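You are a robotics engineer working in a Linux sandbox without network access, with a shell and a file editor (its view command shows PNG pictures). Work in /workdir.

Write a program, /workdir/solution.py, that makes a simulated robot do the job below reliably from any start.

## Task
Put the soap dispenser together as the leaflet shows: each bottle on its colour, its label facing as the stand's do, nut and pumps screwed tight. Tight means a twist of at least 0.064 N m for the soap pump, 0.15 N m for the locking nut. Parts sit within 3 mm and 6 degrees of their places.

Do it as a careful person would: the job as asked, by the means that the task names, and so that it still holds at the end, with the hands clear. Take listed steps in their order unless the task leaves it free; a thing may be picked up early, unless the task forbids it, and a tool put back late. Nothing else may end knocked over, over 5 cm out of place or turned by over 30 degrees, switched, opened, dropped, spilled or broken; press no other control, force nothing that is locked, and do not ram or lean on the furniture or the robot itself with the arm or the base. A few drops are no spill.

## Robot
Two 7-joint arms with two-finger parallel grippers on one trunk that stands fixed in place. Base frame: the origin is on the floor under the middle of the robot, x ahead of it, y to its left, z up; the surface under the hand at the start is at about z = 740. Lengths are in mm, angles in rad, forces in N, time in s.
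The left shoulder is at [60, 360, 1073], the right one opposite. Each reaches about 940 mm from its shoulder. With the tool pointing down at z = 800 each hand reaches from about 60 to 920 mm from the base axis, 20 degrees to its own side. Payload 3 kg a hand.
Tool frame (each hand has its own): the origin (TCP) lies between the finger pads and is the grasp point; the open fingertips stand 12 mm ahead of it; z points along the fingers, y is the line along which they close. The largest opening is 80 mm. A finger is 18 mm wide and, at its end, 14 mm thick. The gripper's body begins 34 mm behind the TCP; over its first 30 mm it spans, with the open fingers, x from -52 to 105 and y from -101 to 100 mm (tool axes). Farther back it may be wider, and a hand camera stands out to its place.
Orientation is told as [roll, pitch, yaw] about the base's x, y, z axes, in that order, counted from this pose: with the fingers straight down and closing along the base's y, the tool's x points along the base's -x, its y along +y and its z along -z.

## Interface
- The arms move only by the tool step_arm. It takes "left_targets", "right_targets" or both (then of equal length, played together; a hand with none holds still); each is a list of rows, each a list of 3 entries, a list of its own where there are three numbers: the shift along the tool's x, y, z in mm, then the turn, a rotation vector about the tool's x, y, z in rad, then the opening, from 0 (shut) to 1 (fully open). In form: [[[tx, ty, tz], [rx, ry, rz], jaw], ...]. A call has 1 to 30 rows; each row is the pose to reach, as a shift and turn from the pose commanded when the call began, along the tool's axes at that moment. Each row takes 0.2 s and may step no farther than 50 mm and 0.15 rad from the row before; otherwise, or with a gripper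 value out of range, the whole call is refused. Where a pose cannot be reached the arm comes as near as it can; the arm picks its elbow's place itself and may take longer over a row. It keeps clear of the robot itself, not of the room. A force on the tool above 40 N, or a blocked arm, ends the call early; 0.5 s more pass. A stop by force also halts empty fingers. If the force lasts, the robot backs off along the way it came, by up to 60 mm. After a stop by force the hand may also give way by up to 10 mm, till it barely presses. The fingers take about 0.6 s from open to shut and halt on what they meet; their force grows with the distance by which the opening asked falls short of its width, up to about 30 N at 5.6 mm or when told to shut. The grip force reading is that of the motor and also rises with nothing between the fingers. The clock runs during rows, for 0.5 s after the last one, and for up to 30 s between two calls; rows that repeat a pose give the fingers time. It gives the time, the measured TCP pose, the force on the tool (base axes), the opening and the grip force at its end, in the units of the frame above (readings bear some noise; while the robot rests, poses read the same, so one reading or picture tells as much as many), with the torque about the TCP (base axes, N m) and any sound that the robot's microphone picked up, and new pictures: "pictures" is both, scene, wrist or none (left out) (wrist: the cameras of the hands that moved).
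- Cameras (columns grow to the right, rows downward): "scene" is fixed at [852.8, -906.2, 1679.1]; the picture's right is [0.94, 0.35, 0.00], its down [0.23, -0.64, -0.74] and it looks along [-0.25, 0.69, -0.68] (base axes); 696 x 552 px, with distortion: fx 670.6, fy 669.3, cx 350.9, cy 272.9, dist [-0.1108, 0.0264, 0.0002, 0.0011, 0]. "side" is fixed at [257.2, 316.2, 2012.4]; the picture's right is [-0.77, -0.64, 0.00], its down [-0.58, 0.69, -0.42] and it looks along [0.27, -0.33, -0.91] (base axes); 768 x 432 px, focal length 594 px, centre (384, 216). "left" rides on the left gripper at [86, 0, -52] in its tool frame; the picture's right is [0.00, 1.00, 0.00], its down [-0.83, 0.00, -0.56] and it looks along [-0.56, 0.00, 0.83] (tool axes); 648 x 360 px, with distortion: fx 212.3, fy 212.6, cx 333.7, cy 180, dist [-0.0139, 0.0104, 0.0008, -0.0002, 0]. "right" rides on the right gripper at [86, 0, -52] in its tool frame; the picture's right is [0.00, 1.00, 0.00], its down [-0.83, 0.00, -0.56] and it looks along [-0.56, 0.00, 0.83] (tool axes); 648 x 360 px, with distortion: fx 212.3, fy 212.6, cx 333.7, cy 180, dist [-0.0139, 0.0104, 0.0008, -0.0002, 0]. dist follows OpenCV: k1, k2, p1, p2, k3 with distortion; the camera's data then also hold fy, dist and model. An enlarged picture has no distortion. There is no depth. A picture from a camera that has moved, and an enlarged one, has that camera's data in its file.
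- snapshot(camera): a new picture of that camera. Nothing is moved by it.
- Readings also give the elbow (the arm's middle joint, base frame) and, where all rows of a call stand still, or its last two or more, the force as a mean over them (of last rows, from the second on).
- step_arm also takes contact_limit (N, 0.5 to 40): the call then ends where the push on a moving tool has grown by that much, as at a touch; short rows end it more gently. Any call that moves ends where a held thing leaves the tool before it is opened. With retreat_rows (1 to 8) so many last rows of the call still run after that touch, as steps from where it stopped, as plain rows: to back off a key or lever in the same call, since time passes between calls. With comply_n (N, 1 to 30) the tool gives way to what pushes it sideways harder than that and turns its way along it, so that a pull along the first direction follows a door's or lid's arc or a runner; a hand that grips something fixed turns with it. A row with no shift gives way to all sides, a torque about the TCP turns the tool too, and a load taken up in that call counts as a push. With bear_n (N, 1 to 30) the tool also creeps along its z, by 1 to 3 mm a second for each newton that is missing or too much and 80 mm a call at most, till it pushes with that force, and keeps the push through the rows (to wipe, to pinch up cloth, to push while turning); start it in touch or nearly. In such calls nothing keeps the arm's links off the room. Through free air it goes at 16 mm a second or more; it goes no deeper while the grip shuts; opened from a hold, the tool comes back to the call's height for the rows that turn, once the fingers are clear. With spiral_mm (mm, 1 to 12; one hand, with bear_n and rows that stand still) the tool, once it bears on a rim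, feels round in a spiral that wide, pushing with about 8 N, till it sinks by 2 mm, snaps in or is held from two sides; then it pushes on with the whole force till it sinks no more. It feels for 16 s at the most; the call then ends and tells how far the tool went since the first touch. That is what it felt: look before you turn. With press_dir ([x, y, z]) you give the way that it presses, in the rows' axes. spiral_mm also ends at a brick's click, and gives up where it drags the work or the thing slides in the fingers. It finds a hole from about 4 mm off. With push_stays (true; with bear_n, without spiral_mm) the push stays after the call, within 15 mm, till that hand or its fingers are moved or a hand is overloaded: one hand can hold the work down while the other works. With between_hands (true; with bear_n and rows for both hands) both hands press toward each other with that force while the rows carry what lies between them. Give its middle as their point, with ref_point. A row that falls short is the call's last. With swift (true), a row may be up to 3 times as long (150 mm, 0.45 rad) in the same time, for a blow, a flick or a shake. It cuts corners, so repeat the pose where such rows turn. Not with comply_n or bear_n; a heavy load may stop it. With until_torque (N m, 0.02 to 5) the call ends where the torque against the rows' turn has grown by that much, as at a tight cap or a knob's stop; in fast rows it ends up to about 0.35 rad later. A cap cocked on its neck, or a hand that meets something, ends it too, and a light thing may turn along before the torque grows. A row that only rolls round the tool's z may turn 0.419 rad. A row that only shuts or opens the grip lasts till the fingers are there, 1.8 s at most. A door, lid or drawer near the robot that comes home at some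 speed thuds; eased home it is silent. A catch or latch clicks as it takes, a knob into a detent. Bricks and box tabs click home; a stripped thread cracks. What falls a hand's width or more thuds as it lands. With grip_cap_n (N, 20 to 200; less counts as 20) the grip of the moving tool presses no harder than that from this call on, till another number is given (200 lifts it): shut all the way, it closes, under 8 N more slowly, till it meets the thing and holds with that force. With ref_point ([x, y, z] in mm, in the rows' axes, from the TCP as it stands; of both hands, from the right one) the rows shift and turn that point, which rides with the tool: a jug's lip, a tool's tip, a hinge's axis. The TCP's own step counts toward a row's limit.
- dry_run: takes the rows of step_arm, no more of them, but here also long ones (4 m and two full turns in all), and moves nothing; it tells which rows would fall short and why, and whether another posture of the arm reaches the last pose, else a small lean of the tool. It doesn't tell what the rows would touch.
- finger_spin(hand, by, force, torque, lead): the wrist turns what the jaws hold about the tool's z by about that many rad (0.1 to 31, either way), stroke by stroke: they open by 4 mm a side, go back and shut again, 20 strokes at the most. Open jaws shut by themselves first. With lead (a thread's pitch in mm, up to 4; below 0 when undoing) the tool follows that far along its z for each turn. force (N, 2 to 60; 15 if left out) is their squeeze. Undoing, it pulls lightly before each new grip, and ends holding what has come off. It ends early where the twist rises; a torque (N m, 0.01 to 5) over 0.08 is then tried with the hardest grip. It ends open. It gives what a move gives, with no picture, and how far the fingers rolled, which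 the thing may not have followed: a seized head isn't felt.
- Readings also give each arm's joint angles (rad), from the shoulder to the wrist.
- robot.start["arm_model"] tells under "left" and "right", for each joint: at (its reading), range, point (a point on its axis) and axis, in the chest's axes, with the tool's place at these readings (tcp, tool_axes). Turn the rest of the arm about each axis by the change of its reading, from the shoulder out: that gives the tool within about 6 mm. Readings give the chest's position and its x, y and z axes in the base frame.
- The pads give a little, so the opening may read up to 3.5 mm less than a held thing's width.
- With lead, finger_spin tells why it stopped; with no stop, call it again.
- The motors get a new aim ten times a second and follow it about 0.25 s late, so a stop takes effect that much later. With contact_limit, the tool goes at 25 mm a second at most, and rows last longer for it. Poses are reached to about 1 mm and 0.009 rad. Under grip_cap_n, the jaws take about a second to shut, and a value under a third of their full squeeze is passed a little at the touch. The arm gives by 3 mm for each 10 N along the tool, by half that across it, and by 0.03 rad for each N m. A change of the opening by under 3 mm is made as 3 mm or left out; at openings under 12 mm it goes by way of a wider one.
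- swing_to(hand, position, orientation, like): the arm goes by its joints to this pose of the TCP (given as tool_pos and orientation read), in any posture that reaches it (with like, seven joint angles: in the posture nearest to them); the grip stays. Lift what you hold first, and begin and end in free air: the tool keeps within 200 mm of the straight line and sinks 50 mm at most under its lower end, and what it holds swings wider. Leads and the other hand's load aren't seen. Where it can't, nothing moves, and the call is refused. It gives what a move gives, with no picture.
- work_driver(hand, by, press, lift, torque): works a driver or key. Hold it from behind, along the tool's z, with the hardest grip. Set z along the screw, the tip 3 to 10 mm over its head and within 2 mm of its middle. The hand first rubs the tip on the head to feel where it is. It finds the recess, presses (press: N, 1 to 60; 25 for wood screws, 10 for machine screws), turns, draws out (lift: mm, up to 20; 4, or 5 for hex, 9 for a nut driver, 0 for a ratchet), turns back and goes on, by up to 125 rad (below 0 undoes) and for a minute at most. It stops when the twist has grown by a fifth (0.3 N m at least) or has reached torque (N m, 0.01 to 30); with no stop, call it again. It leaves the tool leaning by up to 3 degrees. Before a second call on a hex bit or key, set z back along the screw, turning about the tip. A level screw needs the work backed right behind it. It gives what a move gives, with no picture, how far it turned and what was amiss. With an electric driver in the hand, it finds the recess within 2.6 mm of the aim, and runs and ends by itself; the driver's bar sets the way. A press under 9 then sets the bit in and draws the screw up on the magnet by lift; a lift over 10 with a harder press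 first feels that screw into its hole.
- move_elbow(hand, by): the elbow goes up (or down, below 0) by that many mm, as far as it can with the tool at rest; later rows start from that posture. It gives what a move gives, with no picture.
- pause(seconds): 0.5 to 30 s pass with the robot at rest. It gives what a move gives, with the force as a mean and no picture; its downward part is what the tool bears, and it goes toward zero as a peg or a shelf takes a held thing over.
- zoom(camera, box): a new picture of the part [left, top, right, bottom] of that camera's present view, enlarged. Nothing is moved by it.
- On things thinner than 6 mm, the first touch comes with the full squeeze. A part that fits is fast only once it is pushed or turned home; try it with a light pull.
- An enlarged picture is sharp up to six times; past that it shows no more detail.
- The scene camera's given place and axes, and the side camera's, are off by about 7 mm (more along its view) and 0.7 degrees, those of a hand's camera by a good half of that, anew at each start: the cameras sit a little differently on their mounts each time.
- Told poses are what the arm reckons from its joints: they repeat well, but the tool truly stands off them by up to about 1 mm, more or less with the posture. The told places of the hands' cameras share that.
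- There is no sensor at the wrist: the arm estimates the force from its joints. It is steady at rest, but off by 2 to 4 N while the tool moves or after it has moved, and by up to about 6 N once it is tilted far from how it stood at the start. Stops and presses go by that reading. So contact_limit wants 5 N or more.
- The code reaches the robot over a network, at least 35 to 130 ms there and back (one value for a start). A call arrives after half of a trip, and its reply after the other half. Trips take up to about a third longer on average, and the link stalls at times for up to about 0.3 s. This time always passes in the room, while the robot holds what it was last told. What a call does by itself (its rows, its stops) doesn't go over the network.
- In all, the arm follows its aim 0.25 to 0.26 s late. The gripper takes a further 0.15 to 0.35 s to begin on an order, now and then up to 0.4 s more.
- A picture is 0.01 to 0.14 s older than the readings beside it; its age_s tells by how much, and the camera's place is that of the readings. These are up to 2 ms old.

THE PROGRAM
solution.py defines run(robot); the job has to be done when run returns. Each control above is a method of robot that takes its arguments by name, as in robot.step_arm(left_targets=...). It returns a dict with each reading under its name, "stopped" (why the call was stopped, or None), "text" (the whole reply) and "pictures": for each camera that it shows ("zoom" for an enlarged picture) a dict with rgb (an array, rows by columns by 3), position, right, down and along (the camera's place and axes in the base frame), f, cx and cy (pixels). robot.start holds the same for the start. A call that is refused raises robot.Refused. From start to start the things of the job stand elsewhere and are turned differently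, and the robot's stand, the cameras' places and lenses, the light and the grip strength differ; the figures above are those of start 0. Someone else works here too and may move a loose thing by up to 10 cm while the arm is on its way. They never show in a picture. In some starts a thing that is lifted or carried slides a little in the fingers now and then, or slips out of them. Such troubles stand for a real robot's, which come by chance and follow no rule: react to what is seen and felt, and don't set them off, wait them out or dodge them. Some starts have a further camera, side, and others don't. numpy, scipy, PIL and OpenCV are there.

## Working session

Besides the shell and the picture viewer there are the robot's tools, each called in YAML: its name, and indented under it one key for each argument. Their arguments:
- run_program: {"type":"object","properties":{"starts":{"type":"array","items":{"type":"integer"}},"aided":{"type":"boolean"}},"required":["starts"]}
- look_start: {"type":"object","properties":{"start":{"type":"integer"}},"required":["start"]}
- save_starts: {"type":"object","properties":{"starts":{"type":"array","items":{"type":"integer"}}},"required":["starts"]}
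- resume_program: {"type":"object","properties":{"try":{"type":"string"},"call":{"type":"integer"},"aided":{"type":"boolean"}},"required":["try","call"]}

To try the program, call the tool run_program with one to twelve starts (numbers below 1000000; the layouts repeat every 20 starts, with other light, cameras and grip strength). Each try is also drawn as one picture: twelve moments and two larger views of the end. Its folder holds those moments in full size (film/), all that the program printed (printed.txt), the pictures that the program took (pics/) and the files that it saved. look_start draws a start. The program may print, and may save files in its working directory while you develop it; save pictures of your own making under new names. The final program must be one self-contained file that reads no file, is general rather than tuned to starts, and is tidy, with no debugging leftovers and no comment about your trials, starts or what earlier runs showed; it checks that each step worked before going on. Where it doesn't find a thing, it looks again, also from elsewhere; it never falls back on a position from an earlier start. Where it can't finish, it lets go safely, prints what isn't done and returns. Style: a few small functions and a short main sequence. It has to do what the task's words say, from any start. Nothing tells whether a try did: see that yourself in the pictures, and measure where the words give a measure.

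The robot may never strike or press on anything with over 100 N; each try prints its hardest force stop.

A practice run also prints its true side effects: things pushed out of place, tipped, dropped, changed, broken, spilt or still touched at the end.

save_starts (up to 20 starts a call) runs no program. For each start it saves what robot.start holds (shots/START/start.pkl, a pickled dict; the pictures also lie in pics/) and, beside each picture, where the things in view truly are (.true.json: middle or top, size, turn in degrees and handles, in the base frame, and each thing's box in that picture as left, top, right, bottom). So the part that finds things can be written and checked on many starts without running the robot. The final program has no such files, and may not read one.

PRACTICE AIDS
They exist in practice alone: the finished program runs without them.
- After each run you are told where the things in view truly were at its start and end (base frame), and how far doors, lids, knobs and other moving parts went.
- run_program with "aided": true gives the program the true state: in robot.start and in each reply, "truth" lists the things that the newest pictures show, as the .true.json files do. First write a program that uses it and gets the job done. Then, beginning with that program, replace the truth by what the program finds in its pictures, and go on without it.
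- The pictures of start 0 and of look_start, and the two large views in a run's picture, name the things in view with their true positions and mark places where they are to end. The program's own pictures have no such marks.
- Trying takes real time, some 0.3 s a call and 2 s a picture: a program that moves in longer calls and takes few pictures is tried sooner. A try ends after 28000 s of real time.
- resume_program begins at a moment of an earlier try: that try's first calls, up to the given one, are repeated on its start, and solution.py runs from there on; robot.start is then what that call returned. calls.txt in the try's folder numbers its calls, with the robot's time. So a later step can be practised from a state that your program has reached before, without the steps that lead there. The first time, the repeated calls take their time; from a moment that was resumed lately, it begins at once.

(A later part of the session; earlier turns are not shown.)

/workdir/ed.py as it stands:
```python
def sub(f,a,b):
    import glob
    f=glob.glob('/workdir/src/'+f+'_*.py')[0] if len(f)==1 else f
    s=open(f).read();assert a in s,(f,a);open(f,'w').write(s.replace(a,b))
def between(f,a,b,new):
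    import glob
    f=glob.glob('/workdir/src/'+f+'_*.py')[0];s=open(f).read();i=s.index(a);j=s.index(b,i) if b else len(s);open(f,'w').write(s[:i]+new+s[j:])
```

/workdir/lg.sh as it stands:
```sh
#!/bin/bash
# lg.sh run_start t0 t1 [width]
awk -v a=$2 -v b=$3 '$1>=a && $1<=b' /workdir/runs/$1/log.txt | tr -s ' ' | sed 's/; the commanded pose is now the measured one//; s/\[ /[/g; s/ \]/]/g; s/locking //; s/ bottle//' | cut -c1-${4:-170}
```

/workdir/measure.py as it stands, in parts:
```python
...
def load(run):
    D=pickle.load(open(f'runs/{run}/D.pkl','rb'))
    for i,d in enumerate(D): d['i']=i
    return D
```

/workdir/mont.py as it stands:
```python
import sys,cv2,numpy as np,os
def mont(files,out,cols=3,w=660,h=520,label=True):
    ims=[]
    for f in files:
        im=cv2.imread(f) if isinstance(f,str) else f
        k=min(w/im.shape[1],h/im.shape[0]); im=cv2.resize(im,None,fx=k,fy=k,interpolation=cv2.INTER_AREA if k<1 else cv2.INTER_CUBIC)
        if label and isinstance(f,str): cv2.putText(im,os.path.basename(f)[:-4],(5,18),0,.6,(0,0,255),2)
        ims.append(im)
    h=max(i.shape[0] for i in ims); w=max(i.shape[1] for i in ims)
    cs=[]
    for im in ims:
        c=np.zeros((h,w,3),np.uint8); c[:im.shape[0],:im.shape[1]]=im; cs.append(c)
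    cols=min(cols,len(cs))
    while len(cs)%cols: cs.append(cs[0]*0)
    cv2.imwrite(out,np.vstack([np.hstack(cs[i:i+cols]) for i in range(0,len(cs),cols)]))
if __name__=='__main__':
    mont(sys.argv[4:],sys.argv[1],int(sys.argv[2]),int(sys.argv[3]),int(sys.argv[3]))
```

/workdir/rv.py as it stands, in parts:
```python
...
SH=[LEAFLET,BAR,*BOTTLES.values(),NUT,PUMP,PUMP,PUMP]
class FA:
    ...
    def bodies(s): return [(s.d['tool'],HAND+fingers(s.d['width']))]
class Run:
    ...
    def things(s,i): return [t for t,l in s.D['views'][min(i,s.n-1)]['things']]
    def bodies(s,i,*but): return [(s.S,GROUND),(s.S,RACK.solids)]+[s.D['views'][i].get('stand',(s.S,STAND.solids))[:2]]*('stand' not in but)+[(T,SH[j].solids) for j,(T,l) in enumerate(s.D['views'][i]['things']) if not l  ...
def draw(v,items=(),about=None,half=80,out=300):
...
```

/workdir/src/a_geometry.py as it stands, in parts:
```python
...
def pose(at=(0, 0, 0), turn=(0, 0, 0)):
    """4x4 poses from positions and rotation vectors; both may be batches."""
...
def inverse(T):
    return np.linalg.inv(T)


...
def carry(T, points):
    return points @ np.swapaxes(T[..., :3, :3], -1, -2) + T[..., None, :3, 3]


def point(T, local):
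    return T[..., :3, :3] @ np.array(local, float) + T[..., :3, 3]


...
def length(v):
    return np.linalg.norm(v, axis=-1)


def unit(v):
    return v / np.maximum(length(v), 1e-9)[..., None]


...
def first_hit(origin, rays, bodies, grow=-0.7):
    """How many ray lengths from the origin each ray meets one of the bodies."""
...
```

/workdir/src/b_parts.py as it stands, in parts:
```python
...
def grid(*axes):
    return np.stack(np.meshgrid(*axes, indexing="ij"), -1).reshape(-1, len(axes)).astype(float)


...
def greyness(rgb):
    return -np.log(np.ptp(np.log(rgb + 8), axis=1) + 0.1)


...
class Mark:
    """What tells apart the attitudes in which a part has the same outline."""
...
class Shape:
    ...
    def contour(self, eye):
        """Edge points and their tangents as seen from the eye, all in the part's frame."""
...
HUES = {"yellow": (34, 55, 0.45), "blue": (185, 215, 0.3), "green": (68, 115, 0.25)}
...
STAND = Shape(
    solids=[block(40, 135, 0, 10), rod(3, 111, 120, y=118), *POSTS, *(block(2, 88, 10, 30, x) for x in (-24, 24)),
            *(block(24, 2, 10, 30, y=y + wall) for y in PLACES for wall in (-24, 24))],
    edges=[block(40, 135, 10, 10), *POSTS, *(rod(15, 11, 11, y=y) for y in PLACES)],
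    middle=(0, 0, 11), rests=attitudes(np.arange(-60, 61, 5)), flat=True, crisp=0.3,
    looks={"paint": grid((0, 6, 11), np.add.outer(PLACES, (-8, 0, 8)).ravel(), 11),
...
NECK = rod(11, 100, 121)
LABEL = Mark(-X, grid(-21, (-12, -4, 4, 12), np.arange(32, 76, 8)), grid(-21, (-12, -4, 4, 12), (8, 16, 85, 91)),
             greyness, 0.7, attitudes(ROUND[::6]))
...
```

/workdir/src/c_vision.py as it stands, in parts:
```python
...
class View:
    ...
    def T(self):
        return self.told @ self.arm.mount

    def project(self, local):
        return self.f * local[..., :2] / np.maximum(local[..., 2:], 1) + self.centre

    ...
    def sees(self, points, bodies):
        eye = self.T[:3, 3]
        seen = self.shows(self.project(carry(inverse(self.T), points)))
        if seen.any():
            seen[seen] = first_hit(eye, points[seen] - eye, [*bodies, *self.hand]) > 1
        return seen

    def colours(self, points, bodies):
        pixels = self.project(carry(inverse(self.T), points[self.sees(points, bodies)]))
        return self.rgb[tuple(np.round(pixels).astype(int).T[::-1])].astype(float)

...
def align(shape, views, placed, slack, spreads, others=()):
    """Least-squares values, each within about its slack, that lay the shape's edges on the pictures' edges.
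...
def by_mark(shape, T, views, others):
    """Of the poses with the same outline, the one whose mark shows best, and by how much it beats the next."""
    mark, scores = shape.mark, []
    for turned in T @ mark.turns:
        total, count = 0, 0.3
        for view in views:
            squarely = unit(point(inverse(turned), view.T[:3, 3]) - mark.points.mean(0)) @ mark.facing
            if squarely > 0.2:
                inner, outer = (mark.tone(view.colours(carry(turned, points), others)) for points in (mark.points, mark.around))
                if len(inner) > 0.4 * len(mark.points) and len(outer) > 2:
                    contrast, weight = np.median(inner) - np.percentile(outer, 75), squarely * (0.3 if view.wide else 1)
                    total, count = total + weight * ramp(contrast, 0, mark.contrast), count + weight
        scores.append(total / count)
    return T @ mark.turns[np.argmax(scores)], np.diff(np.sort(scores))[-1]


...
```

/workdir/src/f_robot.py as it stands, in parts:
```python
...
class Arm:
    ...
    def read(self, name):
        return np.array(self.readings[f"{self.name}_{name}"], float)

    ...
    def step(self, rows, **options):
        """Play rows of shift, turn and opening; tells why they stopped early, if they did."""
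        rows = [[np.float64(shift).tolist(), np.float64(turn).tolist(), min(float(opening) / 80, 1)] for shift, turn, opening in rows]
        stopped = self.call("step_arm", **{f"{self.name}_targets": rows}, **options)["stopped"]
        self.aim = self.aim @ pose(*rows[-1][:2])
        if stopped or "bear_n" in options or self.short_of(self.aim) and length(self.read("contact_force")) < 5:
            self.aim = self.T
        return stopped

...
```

```bash
cd /workdir && ./lg.sh 021_start25 138 400 200 | grep -v " \. " | cut -c1-175 | grep -v "refit tool_at"
```

```text
140 orient [654.9 69.9 811.1] tilt0 yaw0 sure 0.68
140 INSTALL yellow True
140 plan blue fit 1 cpu 0.4 left w42 tilt0>0 off[0. 0. 0. 0. 0. 0.] cost 4.4 to [655. 8.8 811.] tilt0 yaw-0
144 refit close_in blue v [72] share 0.59 [521.8 287.6 801.7] tilt0 yaw173 d[-0.1 -0.5 0.4] r[-0.1 -0. -0.] TRUE [521.0, 288.0, 811.0] y83 t0
146 refit close_in blue v [72, 73] share 0.58 [521.5 287.4 802.1] tilt0 yaw173 d[-0.2 -0.2 0.4] r[-0. 0. 0.1] TRUE [521.0, 288.0, 811.0] y83 t0
156 MISHAP stopped (left hand): the held thing left the tool
160 SEARCH blue
173 spot blue True 0.46 [528.7 152.4 772.7] tilt91 yaw10 cpu 1.5
173 orient [528.7 152.4 772.7] tilt91 yaw124 sure 0.50
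173 plan blue fit 1 cpu 0.1 right w42 tilt36>55 off[0. 0. 0. 0. 0. 0.] cost 9.1 to [655. 8.8 811.] tilt0 yaw-0
186 refit close_in blue v [84] share 0.68 [524.6 150.3 776.3] tilt89 yaw124 d[-4.1 -2.1 3.7] r[-0.5 1.5 0.1] TRUE [519.0, 147.0, 772.0] y166 t90
189 refit close_in blue v [84, 85] share 0.65 [527.1 152.1 773.2] tilt90 yaw124 d[2.5 1.8 -3.2] r[0.7 -0.6 0.1] TRUE [519.0, 147.0, 772.0] y166 t90
202 inhand blue v 86 share 0.62 0.71 [-0.8 0.2 1. 0. 0.6 0.3] kept [655.4 8.7 984.7] tilt0 yaw-0 TRUE [655.0, 10.0, 994.0] y-90 t0
205 inhand blue v 88 share 0.45 0.7 [-1.1 0.4 1.5 0. 0.5 0.3] UPDATED [654.7 9.3 854.4] tilt1 yaw-1 TRUE [654.0, 10.0, 865.0] y-91 t0
215 MISHAP the blue isn't where it was
215 refit withdraw blue v [90, 91] share 0.27 [655. 8.1 812.5] tilt0 yaw-0 d[0. 0. 0.] r[0. 0. -0.] TRUE [654.0, 3.0, 821.0] y-90 t0
217 SEARCH blue
237 spot blue True 0.35 [655.3 2.4 811.7] tilt0 yaw-91 cpu 3.0
237 orient [655.3 2.4 811.7] tilt0 yaw179 sure 0.12
237 plan blue fit 1 cpu 0.4 right w42 tilt0>0 off[0. 0. 0. 0. 0. 0.] cost 5.5 to [655. 8.8 811.] tilt0 yaw-0
251 refit close_in blue v [102] share 0.62 [654. 2.4 811.6] tilt0 yaw179 d[-1.3 0. -0.] r[-0.3 0.4 0.5] TRUE [654.0, 3.0, 821.0] y-90 t0
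253 refit close_in blue v [102, 103] share 0.58 [654. 2.6 811.5] tilt0 yaw180 d[-0. 0.2 -0.1] r[-0. 0. 0.3] TRUE [654.0, 3.0, 821.0] y-90 t0
266 inhand blue v 104 share 0.48 0.66 [0. 0.6 -0.4 0.2 1.5 -0.] UPDATED [655. 10.2 985.7] tilt1 yaw0 TRUE [655.0, 9.0, 996.0] y90 t0
270 inhand blue v 106 share 0.63 0.67 [-0.3 -0.4 0. 0.1 -0. 0.2] kept [654.5 6.1 855.8] tilt0 yaw-0 TRUE [654.0, 5.0, 866.0] y90 t1
279 refit withdraw blue v [108, 109] share 0.63 [654.4 2.8 812.1] tilt0 yaw-1 d[-0.3 -1.1 0.1] r[-0.4 0.3 -0.2] TRUE [654.0, 3.0, 821.0] y90 t0
279 orient [654.4 2.8 812.1] tilt0 yaw-1 sure 0.00
282 orient [654.4 2.8 812.1] tilt0 yaw89 sure 0.00
282 SEARCH blue
302 spot blue True 0.38 [655. 2.4 811.6] tilt0 yaw-1 cpu 2.2
302 orient [655. 2.4 811.6] tilt0 yaw-91 sure 0.00
302 INSTALL blue False
302 plan blue fit 1 cpu 0.4 left w22 tilt0>0 off[0. 0. 0. 0. 0. 0.] cost 8.6 to [654.4 2.9 811.4] tilt0 yaw-1
308 refit close_in blue v [121] share 0.59 [655.3 1.9 812.] tilt0 yaw-91 d[0.3 -0.5 0.3] r[-0.2 0. 0.1] TRUE [654.0, 3.0, 821.0] y90 t0
310 refit close_in blue v [121, 122] share 0.58 [655.5 1.9 812.5] tilt0 yaw-91 d[0.2 0. 0.5] r[-0. -0. 0.] TRUE [654.0, 3.0, 821.0] y90 t0
320 inhand blue v 123 share 0.6 0.64 [-1.5 0.2 0.7 0. 1. -0.3] kept [654.4 2.9 985.] tilt0 yaw-1 TRUE [654.0, 2.0, 994.0] y180 t0
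323 inhand blue v 125 share 0.58 0.63 [-1.5 0.1 0.8 0.2 0. 0.] kept [654.7 3.8 856.7] tilt0 yaw-1 TRUE [654.0, 3.0, 866.0] y180 t0
332 refit withdraw blue v [127, 128] share 0.64 [654.8 3. 812.3] tilt0 yaw-0 d[0.1 -0.4 -0.] r[-0.1 -0. 0.] TRUE [654.0, 3.0, 821.0] y180 t0
332 orient [654.8 3. 812.3] tilt0 yaw-0 sure 0.00
336 orient [654.8 3. 812.3] tilt0 yaw90 sure 0.00
336 SEARCH blue
349 spot blue True 0.43 [655.5 2.9 811.5] tilt1 yaw89 cpu 2.3
349 orient [655.5 2.9 811.5] tilt1 yaw-91 sure 0.44
349 INSTALL blue False
349 plan blue fit 1 cpu 0.4 left w22 tilt1>0 off[0. 0. 0. 0. 0. 0.] cost 8.6 to [654.8 2.8 811.8] tilt0 yaw-0
355 refit close_in blue v [140] share 0.58 [654.9 2.4 811.9] tilt0 yaw-90 d[-0.6 -0.5 0.4] r[-0.2 0.7 0.5] TRUE [654.0, 3.0, 821.0] y180 t0
356 refit close_in blue v [140, 141] share 0.59 [655.3 2.4 812.3] tilt0 yaw-90 d[0.4 0. 0.5] r[-0. -0. -0.] TRUE [654.0, 3.0, 821.0] y180 t0
367 inhand blue v 142 share 0.46 0.62 [-2.2 0.1 0.1 0.5 2.4 0.1] UPDATED [654. 4. 985.2] tilt2 yaw-1 TRUE [653.0, 3.0, 995.0] y-90 t1
370 inhand blue v 144 share 0.52 0.61 [-0.3 0.1 0.9 0.1 0.9 0.] kept [655.2 2.9 857.1] tilt0 yaw-1 TRUE [654.0, 3.0, 866.0] y-90 t2
379 refit withdraw blue v [146, 147] share 0.63 [655.7 2.5 812.3] tilt0 yaw0 d[-0.1 -0.1 -0.1] r[-0. 0.1 0.2] TRUE [655.0, 3.0, 821.0] y-90 t0
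379 orient [655.7 2.5 812.3] tilt0 yaw0 sure 0.00
383 orient [655.7 2.5 812.3] tilt0 yaw90 sure 0.00
383 SEARCH blue
396 spot blue True 0.38 [656.6 2.2 811.9] tilt1 yaw90 cpu 2.7
396 orient [656.6 2.2 811.9] tilt1 yaw-90 sure 0.44
396 INSTALL blue False
396 plan blue fit 1 cpu 0.4 left w22 tilt1>0 off[0. 0. 0. 0. 0. 0.] cost 8.6 to [655.4 2.5 811.8] tilt0 yaw-0
```

```bash
cd /workdir && cat > t23.py <<'E'
from rv import *
def face(v,T,size=3):
    P=carry(T,grid(-21,np.arange(21,-21,-1/size*2),np.arange(100,0,-1/size*2)));n=len(np.arange(21,-21,-1/size*2))
    px=v.project(carry(inverse(v.T),P)).reshape(n,-1,2).swapaxes(0,1)
    return cv2.remap(v.rgb[:,:,::-1].copy(),np.float32(px),None,cv2.INTER_LINEAR),P,n
rows=[]
for name,rng,j,ti in (('021_start21',range(144,155),3,155),('021_start25',range(148,159),3,159),('021_start25',range(92,102),3,102)):
    R=Run(name);ims=[]
    for i in rng:
        v=R[i];T=R.things(ti)[j];others=R.bodies(ti,j)
        for turned in T@LABEL.turns:
            sq=unit(point(inverse(turned), v.T[:3, 3]) - LABEL.points.mean(0)) @ LABEL.facing
            a,b=(LABEL.tone(v.colours(carry(turned,p),others)) for p in (LABEL.points,LABEL.around))
            if sq>.2 and len(a)>9 and len(b)>2 and not v.wide:
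                im,P,n=face(v,turned,4);ok=v.sees(P,others).reshape(n,-1).T;im[~ok]=im[~ok]*.5+(0,0,100)
                im=np.pad(im,((0,50),(0,4),(0,0)))
                for k,s in enumerate((f"{i} y{np.degrees(np.arctan2(turned[1,0],turned[0,0])):.0f}",f"sq{sq:.2f}",f"{np.median(a):.1f} {np.percentile(b,75):.1f}")): cv2.putText(im,s,(0,213+15*k),0,.42,(255,255,255))
                ims.append(im)
    rows.append(np.hstack(ims))
w=max(r.shape[1] for r in rows)
cv2.imwrite('t.png',np.hstack([np.pad(r,((0,0),(0,30),(0,0))) for r in rows]))
E
python3 t23.py
```

```text
(no output)
```

View /workdir/t.png

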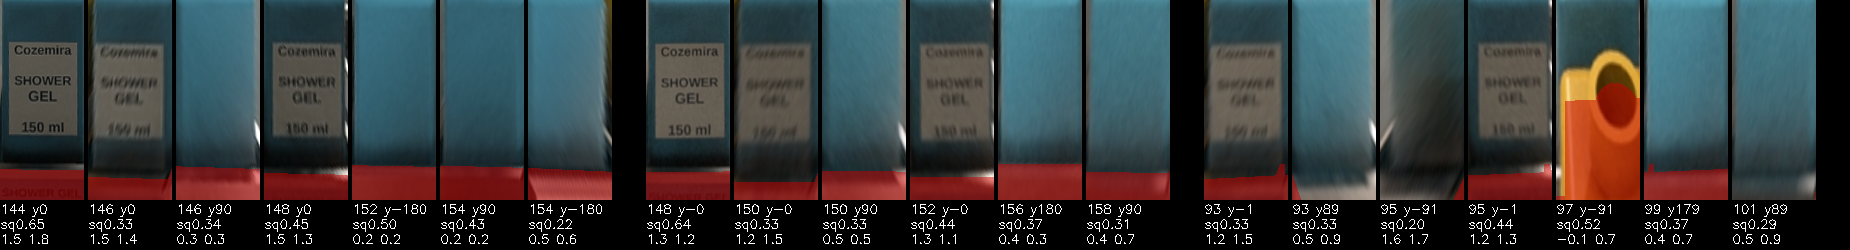

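```bash
cd /workdir && cat t19.py; ls runs | tr '\n' ' '; du -sh runs; python3 -c "
import pickle
D=pickle.load(open('runs/021_start21/V.pkl','rb'));print(D['views'][144]['truth'])"
```

```text
from off import *
def one(k):
    V,items=scene(k);TR=truth(k);o=f'{k}'
    B=[(T,s.solids) for s,T in items]
    for i in (3,4,5,6):
        sh,T=items[i];T2,s=orient(sh,T,V,B[:i]+B[i+1:]);n=['yellow','blue','green','nut'][i-3]
        tr=[x for x in TR if n in x['name']][0]
        same=length(turn_of(inverse(T)@T2))<.1
        dy=np.degrees(wrapped(turn_of(T2)[2]-np.radians(tr['yaw']+90)))*(i<6 and tr['tilt']<9)
        o+=f" {n[0]}{s:.1f}"+'*'*int(not same)+f'YAW{dy:.0f}'*int(abs(dy)>5)+('' if i==6 or tr['tilt']<9 else 'udsd'[0 if -T2[2,0]>.7 else 1 if T2[2,0]>.7 else 2])+'FLIP'*int(i==6 and abs(np.degrees(np.arccos(T2[2,2]))-tr['tilt'])>20)
    return o
from multiprocessing import Pool
print(' | '.join(Pool(2).map(one,range(20),1)))
002_start7 003_start0 004_start18 005_start18 006_start18 007_start18 008_start18 009_start29 009_start49 009_start69 009_start9 010_start9 011_start9 012_start9 013_start0 013_start1 013_start2 013_start3 013_start4 013_start5 013_start6 013_start7 013_start8 013_start9 014_start10 014_start11 014_start12 014_start13 014_start14 014_start15 014_start16 014_start17 014_start18 014_start19 015_start0 015_start6 015_start7 016_start9 017_start9 018_start9 019_start20 019_start21 019_start22 019_start23 019_start24 019_start25 019_start27 019_start28 020_start21 021_start20 021_start21 021_start23 021_start24 021_start25 021_start28 2.3G	runs
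[{'name': 'yellow dispenser bottle', 'centre': [655.0, 172.0, 821.0], 'size': [42.0, 42.0, 121.0], 'yaw': -90.0, 'tilt': 0, 'foot_top_z': [761.0, 882.0]}, {'name': 'blue dispenser bottle', 'centre': [655.0, 109.0, 821.0], 'size': [42.0, 42.0, 121.0], 'yaw': -90.0, 'tilt': 0, 'foot_top_z': [761.0, 882.0]}, {'name': 'green dispenser bottle', 'centre': [495.0, 498.0, 761.0], 'size': [42.0, 42.0, 121.0], 'yaw': 168.0, 'tilt': 90, 'foot_top_z': [740.0, 782.0]}, {'name': 'locking bar', 'centre': [535.0, 110.0, 758.0], 'size': [264.0, 52.0, 15.0], 'yaw': -90.0, 'tilt': 0, 'foot_top_z': [751.0, 766.0]}, {'name': 'soap pump', 'centre': [762.0, -188.0, 764.0], 'size': [30.0, 37.0, 116.0], 'yaw': -160.0, 'tilt': 90, 'foot_top_z': [742.0, 786.0]}, {'name': 'soap pump', 'centre': [617.0, -182.0, 764.0], 'size': [30.0, 37.0, 116.0], 'yaw': -119.0, 'tilt': 90, 'foot_top_z': [742.0, 786.0]}, {'name': 'soap pump', 'centre': [400.0, -48.0, 753.0], 'size': [30.0, 37.0, 116.0], 'yaw': 35.0, 'tilt': 90, 'foot_top_z': [731.0, 775.0]}, {'name': 'locking nut', 'centre': [482.0, -172.0, 759.0], 'size': [25.0, 25.0, 17.0], 'yaw': -168.0, 'tilt': 0, 'foot_top_z': [751.0, 768.0]}, {'name': 'dispenser stand', 'centre': [655.0, 110.0, 813.0], 'size': [270.0, 80.0, 125.0], 'yaw': -90.0, 'tilt': 0, 'foot_top_z': [751.0, 876.0]}, {'name': 'dispenser work board', 'centre': [625.0, 110.0, 784.0], 'size': [580.0, 300.0, 89.0], 'yaw': -90.0, 'tilt': 0, 'foot_top_z': [740.0, 829.0]}, {'name': 'soap dispenser leaflet', 'centre': [895.0, 110.0, 873.0], 'size': [420.0, 193.0, 265.0], 'yaw': -90.0, 'tilt': 0, 'foot_top_z': [740.0, 1005.0]}]
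```

```bash
cd /workdir && cat > t24.py <<'E'
from rv import *
G=grid(-21,np.arange(-12,13,4),np.arange(2,98,2))
def one(name):
    R=Run(name);out=[]
    for i in range(R.n):
        d=R.D['views'][i];v=None
        for j,c in zip((2,3,4),HUES):
            tr=[t for t in d['truth'] if c in t['name']]
            if not tr or tr[0]['tilt']>2 or tr[0]['centre'][2]>825: continue
            tr=tr[0];T=pose(np.array(tr['centre'])-60*Z,np.radians(tr['yaw']+90)*Z)
            k=i
            while k<R.n-1 and R.things(k)[j] is None: k+=1
            v=v or R[i];others=[b for b in R.bodies(k,j,'stand') ]+[(R.S,STAND.solids)]+[(pose(np.array(t['centre'])-60*Z),SH[2].solids) for t in d['truth'] if 'bottle' in t['name'] and t is not tr and t['centre'][2]==821]
            if any('bar' in t['name'] and t['centre'][2]>800 for t in d['truth']): continue
            for f,turned in enumerate(T@LABEL.turns):
                sq=unit(point(inverse(turned), v.T[:3, 3]) - LABEL.points.mean(0)) @ LABEL.facing
                if sq>.15:
                    P=carry(turned,G);ok=v.sees(P,others);c3=np.full((len(G),3),np.nan);c3[ok]=v.colours(P,others)
                    out.append((name,i,c,f,sq,v.wide,c3.reshape(7,-1,3)))
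    return out
from multiprocessing import Pool
names=[os.path.basename(d) for d in sorted(glob.glob('runs/019*')+glob.glob('runs/021*')+glob.glob('runs/018*'))]
pickle.dump(sum(Pool(2).map(one,names,1),[]),open('faces.pkl','wb'))
E
time python3 t24.py; cat > t25.py <<'E'
from rv import *
D=pickle.load(open('faces.pkl','rb'));zs=np.arange(2,98,2)
def pick(c,rows): 
    a=c[::2][:,[int((z-2)/2) for z in rows]].reshape(-1,3);return a[~np.isnan(a[:,0])]
for nm,rows,pc in (('old',(8,16,86,92),75),('oldmed',(8,16,86,92),50),('top',(86,92),75),('topmed',(84,88,92),50),('mix',(10,84,88,92),50),('mix2',(10,24,84,88,92),50),('mix3',(10,84,88,92),75)):
    P=[];N=[]
    for name,i,col,f,sq,wide,c in D:
        a,b=pick(c,range(32,76,8)),pick(c,rows)
        if sq>.2 and len(a)>9.6 and len(b)>2: (N if f else P).append((np.median(greyness(a))-np.percentile(greyness(b),pc),name[2:3]+name[-2:],i,col[0]))
    p,n=np.array([x[0] for x in P]),np.array([x[0] for x in N])
    print(nm,len(p),np.percentile(p,(0,1,5,25,50)),len(n),np.percentile(n,(50,95,99,100)),(p<.35).sum(),(n>.35).sum())
    if nm=='mix': print([(round(x[0],2),*x[1:]) for x in sorted(P)[:8]+sorted(N)[-8:]])
E
python3 t25.py | sed 's/np.float64//g'
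```

```text
multiprocessing.pool.RemoteTraceback: 
"""
Traceback (most recent call last):
  File "/workdir/t24.py", line 4, in one
    R=Run(name);out=[]
  File "/workdir/rv.py", line 14, in __init__
    s.D=pickle.load(open(f'runs/{n}/V.pkl','rb'));s.F=sorted(glob.glob(f'runs/{n}/pics/*_zoom.png'),key=lambda f:int(os.path.basename(f).split('_')[0]));s.S=s.D['stand'];s.n=len(s.D['views'])
                    ~~~~^^^^^^^^^^^^^^^^^^^^^^^^
FileNotFoundError: [Errno 2] No such file or directory: 'runs/018_start9/V.pkl'
"""

The above exception was the direct cause of the following exception:

Traceback (most recent call last):
  File "/workdir/t24.py", line 23, in <module>
    pickle.dump(sum(Pool(2).map(one,names,1),[]),open('faces.pkl','wb'))
                    ~~~~~~~~~~~^^^^^^^^^^^^^
FileNotFoundError: [Errno 2] No such file or directory: 'runs/018_start9/V.pkl'

real	0m38.732s
user	1m5.945s
sys	0m2.570s
Traceback (most recent call last):
  File "/workdir/t25.py", line 2, in <module>
    D=pickle.load(open('faces.pkl','rb'));zs=np.arange(2,98,2)
                  ~~~~^^^^^^^^^^^^^^^^^^
FileNotFoundError: [Errno 2] No such file or directory: 'faces.pkl'
```

```bash
cd /workdir && sed -i "s/+glob.glob('runs\/018\*'))\]/) if os.path.exists(d+'\/V.pkl')]/" t24.py && python3 t24.py 2>&1 | tail -3; python3 t25.py | sed 's/np.float64//g'
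```

```text
old 1206 [-0.51 -0.26  0.02  0.66  0.86] 2437 [-0.21  0.32  0.54  1.12] 153 103
oldmed 1206 [-0.1   0.19  0.57  0.8   0.99] 2437 [0.04 0.44 0.66 1.15] 18 220
top 1140 [-0.2   0.38  0.64  0.83  1.02] 2322 [0.08 0.45 0.63 1.14] 11 229
topmed 1148 [-0.1   0.5   0.68  0.85  1.04] 2342 [0.12 0.53 0.71 1.16] 6 315
mix 1202 [-0.1   0.39  0.66  0.84  1.03] 2425 [0.1  0.5  0.7  1.16] 12 304
[((-0.1), '125', 128, 'b'), ((0.08), '125', 127, 'b'), ((0.11), '920', 73, 'b'), ((0.11), '920', 82, 'b'), ((0.12), '920', 81, 'b'), ((0.14), '920', 74, 'b'), ((0.15), '925', 53, 'b'), ((0.28), '124', 54, 'g'), ((0.81), '125', 139, 'y'), ((0.83), '924', 94, 'b'), ((0.84), '928', 82, 'b'), ((0.85), '923', 91, 'b'), ((0.89), '928', 81, 'b'), ((0.93), '125', 119, 'y'), ((0.94), '125', 120, 'y'), ((1.16), '125', 138, 'y')]
mix2 1228 [-0.1   0.28  0.61  0.82  1.  ] 2457 [0.07 0.45 0.61 1.16] 16 259
mix3 1202 [-0.24  0.13  0.51  0.78  0.98] 2425 [0.03 0.4  0.6  1.15] 22 172
```

```bash
cd /workdir && cat > t25.py <<'E'
from rv import *
D=pickle.load(open('faces.pkl','rb'));zs=np.arange(2,98,2)
def pick(c,rows): 
    a=c[::2][:,[int((z-2)/2) for z in rows]].reshape(-1,3);return a[~np.isnan(a[:,0])]
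for nm,inn,rows,pc,pi,s0 in (('a',range(32,76,8),(84,88,92),50,50,.2),('b',range(58,76,4),(84,88,92),50,50,.2),('c',range(58,76,4),(84,88,92),50,50,.3),('d',range(64,76,2),(84,86,88,90),50,50,.2),('e',range(36,76,6),(84,86,88,90),50,20,.2),('f',range(64,76,2),(84,86,88,90),75,50,.2),('g',range(64,76,2),(84,86,88,90),75,50,.3)):
    P=[];N=[]
    for name,i,col,f,sq,wide,c in D:
        a,b=pick(c,inn),pick(c,rows)
        if sq>s0 and len(a)>.4*4*len(inn) and len(b)>2: (N if f else P).append((np.percentile(greyness(a),pi)-np.percentile(greyness(b),pc),name[2:3]+name[-2:],i,col[0]))
    p,n=np.array([x[0] for x in P]),np.array([x[0] for x in N])
    print(nm,len(p),np.percentile(p,(0,1,5,25,50)),len(n),np.percentile(n,(50,95,99,100)),(p<.4).sum(),(n>.4).sum())
    if nm=='d': print([(round(x[0],2),*x[1:]) for x in sorted(P)[:8]+sorted(N)[-8:]])
E
python3 t25.py | sed 's/np.float64//g'
```

```text
a 1148 [-0.1   0.5   0.68  0.85  1.04] 2342 [0.12 0.53 0.71 1.16] 9 249
b 1163 [-0.69  0.39  0.68  0.84  1.04] 2424 [0.06 0.29 0.51 1.04] 13 61
c 1058 [-0.69  0.44  0.69  0.84  1.04] 1924 [0.04 0.25 0.51 1.04] 10 49
d 1172 [-0.68  0.36  0.66  0.84  1.03] 2451 [0.04 0.23 0.38 1.01] 14 21
[((-0.68), '125', 243, 'b'), ((-0.67), '125', 242, 'b'), ((-0.63), '125', 134, 'b'), ((-0.51), '125', 135, 'b'), ((0.09), '125', 128, 'b'), ((0.12), '920', 73, 'b'), ((0.13), '920', 74, 'b'), ((0.15), '125', 127, 'b'), ((0.49), '927', 132, 'y'), ((0.53), '922', 121, 'y'), ((0.88), '121', 235, 'y'), ((0.91), '121', 236, 'y'), ((0.94), '921', 121, 'y'), ((1.0), '921', 120, 'y'), ((1.0), '121', 153, 'y'), ((1.01), '121', 217, 'y')]
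e 1150 [-0.49  0.32  0.61  0.8   0.98] 2357 [0.03 0.21 0.39 0.51] 21 20
f 1172 [-0.74  0.14  0.58  0.81  1.  ] 2451 [0.01 0.16 0.29 0.99] 19 10
g 1063 [-0.74  0.23  0.59  0.81  1.  ] 1950 [0.01 0.14 0.3  0.99] 14 9
```

```bash
cd /workdir && python3 - <<'E'
s=open('t25.py').read()
a=s.index("(('a'");b=s.index(":\n    P=[]")
s=s[:a]+"(('d',(40,52,66,70,74),(84,86,88,90),50,25,.2),('i',(40,52,66,70,74),(84,86,88,90),75,25,.2),('j',(40,52,66,70,74),(84,86,88,90),75,25,.25))"+s[b:]
open('t25.py','w').write(s)
E
python3 t25.py | sed 's/np.float64//g'
```

```text
d 1160 [-0.87  0.05  0.61  0.8   0.99] 2427 [0.02 0.14 0.27 0.57] 21 2
[((-0.87), '125', 243, 'b'), ((-0.81), '125', 135, 'b'), ((-0.74), '125', 242, 'b'), ((-0.67), '125', 134, 'b'), ((-0.5), '123', 55, 'g'), ((-0.42), '923', 55, 'g'), ((-0.22), '125', 128, 'b'), ((-0.03), '920', 82, 'b'), ((0.34), '927', 79, 'y'), ((0.34), '124', 79, 'y'), ((0.36), '927', 183, 'y'), ((0.36), '128', 79, 'y'), ((0.37), '927', 187, 'y'), ((0.39), '927', 96, 'y'), ((0.44), '927', 114, 'y'), ((0.57), '921', 120, 'y')]
i 1160 [-0.9   0.    0.52  0.77  0.95] 2427 [-0.01  0.09  0.19  0.54] 29 1
j 1114 [-0.9  -0.01  0.54  0.78  0.95] 2109 [-0.01  0.08  0.17  0.54] 26 1
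```

```bash
cd /workdir && cat > e.py <<'E'
from ed import *
sub('b','LABEL = Mark(-X, grid(-21, (-12, -4, 4, 12), np.arange(32, 76, 8)), grid(-21, (-12, -4, 4, 12), (8, 16, 85, 91)),','LABEL = Mark(-X, grid(-21, (-12, -4, 4, 12), (40, 52, 66, 70, 74)), grid(-21, (-12, -4, 4, 12), (84, 87, 90)),')
sub('c','np.median(inner) - np.percentile(outer, 75)','np.percentile(inner, 25) - np.percentile(outer, 75)')
E
python3 e.py; cat > t21.py <<'E'
from rv import *
import re
MID={'yellow':(2,(0,0,60.5)),'blue':(3,(0,0,60.5)),'green':(4,(0,0,60.5)),'bar':(1,(0,0,7.5)),'nut':(5,(0,0,8.5)),'pump':(6,(-3.5,0,58))}
def one(name):
    R=Run(name);out=[]
    for l in open(f'runs/{name}/log.txt'):
        m=re.match(r'(\d+) inhand (?:locking )?(\w+)(?: bottle)? v (\d+)',l)
        if not m: continue
        i=int(m[3]);j,mid=MID[m[2]];shape=SH[j]
        if i>=R.n: continue
        v=R[i];tool,held=v.d['tool'],v.d['load'];T=tool@held
        if j==6: j=min((6,7,8),key=lambda k:length(R.things(i)[k][:3,3]-T[:3,3]))
        others=R.bodies(i,j);tr=[t for t in v.d['truth'] if m[2] in t['name']]
        if not tr: continue
        tr=min(tr,key=lambda t:length(point(T,mid)-t['centre']))
        res=[]
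        for slack,spreads in (((.7,.5,.7,.003,.003,.003),(1,.7,.5,.4,.4)),((1.5, 0.5, 1.5, 0.01, 0.08, 0.01), (4, 3, 2, 2, 1.4, 1, 0.7, 0.5, 0.4,.4))):
            step,share=align(shape,[v],lambda step, view: (tool @ pose(step[..., :3], step[..., 3:]) @ held, view.T),slack,spreads,others)
            res.append((tool@pose(step[:3],step[3:])@held,share,step))
        err=lambda T:(round(float(length(point(T,mid)-tr['centre'])),1),round(float(np.degrees(np.arccos(T[2,2].clip(-1,1)))-tr['tilt'])))
        out.append((name[2]+name[-2:],i,m[2][:2],round(res[0][1],2),round(res[1][1],2),err(T),err(res[0][0]),err(res[1][0]),np.round(res[1][2][[0,2,4]]*(1,1,57),1).tolist(),round(v.sees(carry(T,shape.rims[0]),others).mean(),2)))
    return out
from multiprocessing import Pool
names=[os.path.basename(d) for d in sorted(glob.glob(f'runs/{sys.argv[1]}*')) if os.path.exists(d+'/V.pkl')]
A=sum(Pool(2).map(one,names,1),[]);print(len(A))
for a in A:
    if a[4]>a[3]+.04 or a[5][0]>2 or abs(a[5][1])>1 or max(a[3:5])<.32: print(*a)
E
python3 t21.py 021 | sed 's/np.float64//g'
```

```text
180
120 64 bl 0.58 0.61 (3.5, -1) (2.7, -1) (2.5, 1) [-1.1, 1.1, 1.8] 0.84
120 65 bl 0.6 0.6 (2.4, -2) (2.3, -2) (2.2, -2) [0.2, 0.3, -0.4] 0.86
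120 270 pu 0.53 0.61 (1.3, -4) (2.0, -4) (1.7, 0) [-1.7, 0.9, 4.0] 1.0
120 272 pu 0.51 0.6 (1.4, -4) (2.0, -4) (1.9, 0) [-1.8, 1.5, 4.0] 1.0
120 274 pu 0.0 0.0 (1.4, -1) (1.4, -1) (1.4, -1) [0.0, 0.0, 0.0] 0.0
120 275 pu 0.59 0.59 (2.3, 0) (2.5, 1) (2.6, 1) [-0.4, -0.2, 0.1] 0.99
120 309 pu 0.63 0.64 (4.3, -2) (3.6, -2) (4.5, 0) [-0.7, 0.6, 1.8] 1.0
120 311 pu 0.62 0.63 (4.1, -2) (3.2, -2) (3.9, 0) [-0.7, 1.1, 1.7] 0.99
120 329 pu 0.68 0.68 (1.2, -2) (1.3, -2) (0.8, 0) [-0.1, 0.7, 1.6] 0.95
121 117 gr 0.43 0.49 (6.5, -1) (5.4, -1) (8.9, -6) [-1.1, 0.2, -5.0] 0.4
121 118 gr 0.5 0.53 (8.3, -6) (8.7, -6) (8.9, -7) [-0.1, -0.4, -0.5] 0.36
121 133 bl 0.68 0.69 (3.7, -2) (3.0, -2) (2.2, -1) [0.2, 1.0, 1.3] 1.0
121 161 bl 0.64 0.64 (3.2, -4) (3.3, -4) (3.8, -3) [-0.1, -0.5, 0.7] 0.77
121 163 bl 0.37 0.49 (5.4, -7) (4.2, -7) (1.5, -2) [0.3, -2.5, -5.5] 0.89
121 164 bl 0.54 0.57 (1.7, -2) (0.7, -1) (1.0, -1) [-0.2, 0.7, -1.3] 0.88
121 189 bl 0.0 0.0 (2.6, 0) (2.6, 0) (2.6, 0) [0.0, 0.0, 0.0] 0.92
121 190 bl 0.0 0.0 (2.5, 0) (2.5, 0) (2.5, 0) [0.0, 0.0, 0.0] 0.92
121 195 bl 0.66 0.66 (2.6, -1) (1.5, -1) (1.4, -1) [-1.0, 0.6, -0.3] 0.87
121 259 gr 0.63 0.66 (3.0, -2) (1.4, -1) (1.3, -1) [-1.1, 1.5, 0.4] 0.84
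121 260 gr 0.65 0.66 (2.3, -1) (1.9, -1) (1.9, 0) [-0.3, 0.1, -0.1] 0.86
121 296 pu 0.64 0.69 (1.6, -2) (2.6, -1) (1.7, 1) [-1.2, -0.2, 2.7] 1.0
123 73 gr 0.58 0.59 (2.2, -1) (1.5, 0) (1.3, 0) [0.2, 0.7, 0.6] 0.89
124 140 pu 0.58 0.6 (1.2, -2) (2.6, -2) (3.0, -1) [-2.0, 0.7, 0.7] 0.96
124 142 pu 0.59 0.6 (2.2, -1) (2.4, -1) (2.3, 0) [-0.1, 0.4, 0.4] 0.95
124 158 pu 0.6 0.6 (0.5, -2) (1.3, -2) (1.3, -1) [-1.3, 0.1, 0.2] 0.96
124 160 pu 0.59 0.61 (0.6, -2) (1.1, -2) (2.0, -2) [-2.1, 0.4, 0.5] 0.96
125 88 bl 0.7 0.7 (2.3, 0) (1.4, 0) (1.1, 1) [-1.1, 1.5, 0.6] 1.0
125 144 bl 0.63 0.61 (2.0, -2) (1.6, -2) (1.5, -2) [0.1, 0.8, 0.4] 0.8
125 163 bl 0.55 0.57 (2.5, 0) (3.1, 0) (4.7, 2) [0.4, -0.5, 2.4] 0.88
125 167 bl 0.32 0.5 (1.5, -3) (2.4, -3) (3.7, 1) [-0.4, -1.6, 3.7] 0.88
125 168 bl 0.51 0.52 (3.3, -1) (3.6, 0) (6.1, 3) [-0.3, -0.4, 3.3] 0.89
125 288 gr 0.62 0.62 (2.3, 0) (1.5, 0) (1.2, 1) [0.0, 1.1, 1.1] 0.81
125 307 nu 0.63 0.65 (1.6, -2) (0.7, -2) (1.1, 0) [-2.0, 1.3, 1.9] 1.0
125 335 pu 0.67 0.74 (1.6, -2) (2.0, -2) (2.3, -1) [-1.4, 0.5, 2.1] 1.0
125 366 pu 0.62 0.64 (2.8, -1) (1.8, -1) (1.5, 0) [1.5, 1.2, -0.8] 0.99
128 92 nu 0.66 0.68 (3.0, -2) (0.8, -2) (0.8, -1) [-2.0, 2.9, -0.1] 1.0
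128 93 nu 0.68 0.68 (0.6, -2) (0.9, -2) (1.1, -1) [-0.3, 0.4, -0.1] 0.97
128 110 pu 0.59 0.63 (2.1, -2) (1.9, -1) (1.2, 0) [-0.5, 0.1, 2.0] 0.92
```

```bash
cd /workdir && ./lg.sh 021_start20 738 760 200 | cut -c1-185; cat > t23.py <<'E'
from rv import *
ims=[]
for n,i,j in (('021_start20',272,6),('021_start20',273,6),('021_start20',274,6),('021_start21',189,3),('021_start21',159,3)):
    R=Run(n);v=R[i];T=v.d['tool']@v.d['load']
    ims.append(draw(v,[(SH[j],T)],out=330))
mont(ims,'t.png',5,330,330)
E
python3 t23.py
```

```text
738 . 569 l swing 0 [653.6 26.5 1022.7] e [0.3 -0. 0.3] F [-0.6 0. -0.2] Tz -0.09 w 29.0 g28 j7 -2.1
738 inhand pump v 270 share 0.52 0.61 [-1.5 0. 0.8 0. 4.2 0.] kept [654.2 22.2 1020.3] tilt0 yaw-90 TRUE [654.0, 27.0, 993.0] y180 t4
738 refit tool_at_goal stand v [271] share 0.74 [654.1 -38.9 762.1] tilt0 yaw0 d[-0.1 0.9 -0.3] r[0. -0. 0.2] TRUE [655.0, -41.0, 813.0] y-90 t0
740 . 572 l step_ 3 [653.1 27.7 990.8] e [0.2 0.3 -0.1] F [-0.2 0.2 -0.2] Tz -0.08 w 29.0 g28 j7 -2.2
740 inhand pump v 272 share 0.5 0.6 [-1.8 -0.3 1.4 0.1 4. 0.] UPDATED [653.8 21.5 989.1] tilt4 yaw-90 TRUE [653.0, 28.0, 961.0] y-180 t4
740 refit tool_at_goal stand v [273] share 0.69 [654.2 -38.7 761.7] tilt0 yaw0 d[0.2 0.2 -0.3] r[-0. 0. -0.] TRUE [655.0, -41.0, 813.0] y-90 t0
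741 . 575 l step_ 1 [653.3 29.1 990.4] e [0.2 -0.5 -0.5] F [-1.5 -0.6 -1.4] Tz -0.03 w 29.0 g28 j7 -2.3
747 . 576 l step_ 30 contact_limit [653.4 29.2 893.5] e [0.3 -0.4 11.6] F [-1.5 -0.7 -0.2] Tz -0.02 w 29.0 g28 j7 -2.5 stopped in row 29 (left hand): the force on the tool changed by as
747 inhand pump v 274 share 0.0 0.0 [0. 0. 0. 0. 0. 0.] kept [654.1 22.9 892.3] tilt0 yaw-89 TRUE [654.0, 27.0, 864.0] y-180 t1
747 MISHAP the pump has slipped
748 . 578 l step_ 1 [653.4 29.2 893.4] e [0. 0. -0.1] F [-1.4 -0.7 -0.1] Tz -0.03 w 29.0 g28 j7 -2.5
750 . 579 l step_ 8 [653.1 29.3 1001.6] e [-0.3 0.1 0.3] F [-1.8 0.8 -0.9] Tz -0.04 w 29.0 g29 j7 -2.3
751 . 580 l step_ 1 [653.2 29.1 1021.] e [-0.2 -0.1 -0.2] F [-2.1 -0.1 -0.7] Tz -0.12 w 29.0 g28 j7 -2.2
756 . 581 l swing 0 [416.5 -160.9 957.3] e [-0.1 0.5 0.1] F [0.2 -1.4 0.5] Tz -0.11 w 29.0 g28 j7 0.4
756 inhand pump v 275 share 0.56 0.59 [-0.4 0.1 -0.2 0. -0. -0.1] kept [415.6 -160.8 950.9] tilt86 yaw-97 TRUE [390.0, -147.0, 954.0] y-118 t86
759 . 583 l step_ 13 [416.1 -161. 806.9] e [-0.5 0.4 0.2] F [0.6 -1.6 1.7] Tz 0.03 w 29.0 g28 j7 0.4
759 inhand pump v 276 share 0.55 0.57 [-0.9 0. 0.1 -0.2 -0.6 0.1] kept [415.2 -160.9 800.5] tilt86 yaw-97 TRUE [390.0, -147.0, 803.0] y-118 t86
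760 . 585 l step_ 1 [416. -161. 807.1] e [-0.6 0.4 0.4] F [0.6 -1.5 1.6] Tz 0.03 w 29.0 g28 j7 0.4
```

View /workdir/t.png

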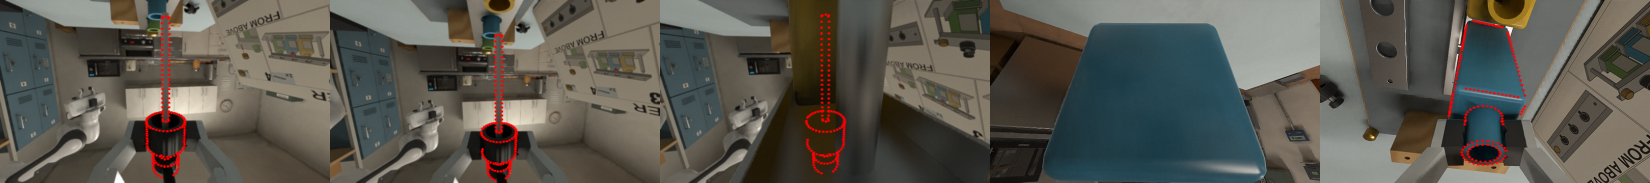

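```bash
cd /workdir && cat > t23.py <<'E'
from rv import *
R=Run('021_start21');v=R[189];T=v.d['tool']@v.d['load'];sh=SH[3];eye=v.T[:3,3]
print(point(inverse(T),eye),v.d['load'],v.d['width'])
P=carry(T,sh.contour(point(inverse(T),eye))[0])
print(len(P),v.sees(P,[]).sum(),v.sees(P,[(T,sh.solids[:1])]).sum(),v.sees(P,[(T,sh.solids[1:])]).sum())
print(first_hit(eye,P-eye,[(T,sh.solids[:1])])[:60])
E
python3 t23.py
```

```text
[-15.2   -1.09 -24.86] [[  0.42  -0.    -0.91  71.09]
 [  0.     1.     0.     0.  ]
 [  0.91   0.     0.42 -28.39]
 [  0.     0.     0.     1.  ]] 42.2
246 231 0 185
[0.21 0.21 0.21 0.21 0.21 0.21 0.21 0.21 0.21 0.21 0.21 0.21 0.21 0.21 0.21 0.21 0.21 0.21 0.21 0.21 0.21 0.21 0.21 0.21 0.21 0.21 0.21 0.21 0.21 0.21 0.21 0.21 0.21 0.21 0.21 0.21 0.21 0.21 0.21
 0.21 0.21 0.21 0.21 0.21 0.21 0.21 0.21 0.21 0.21 0.21 0.21 0.21 0.21 0.21 0.21 0.21 0.92 0.92 0.92 0.92]
```

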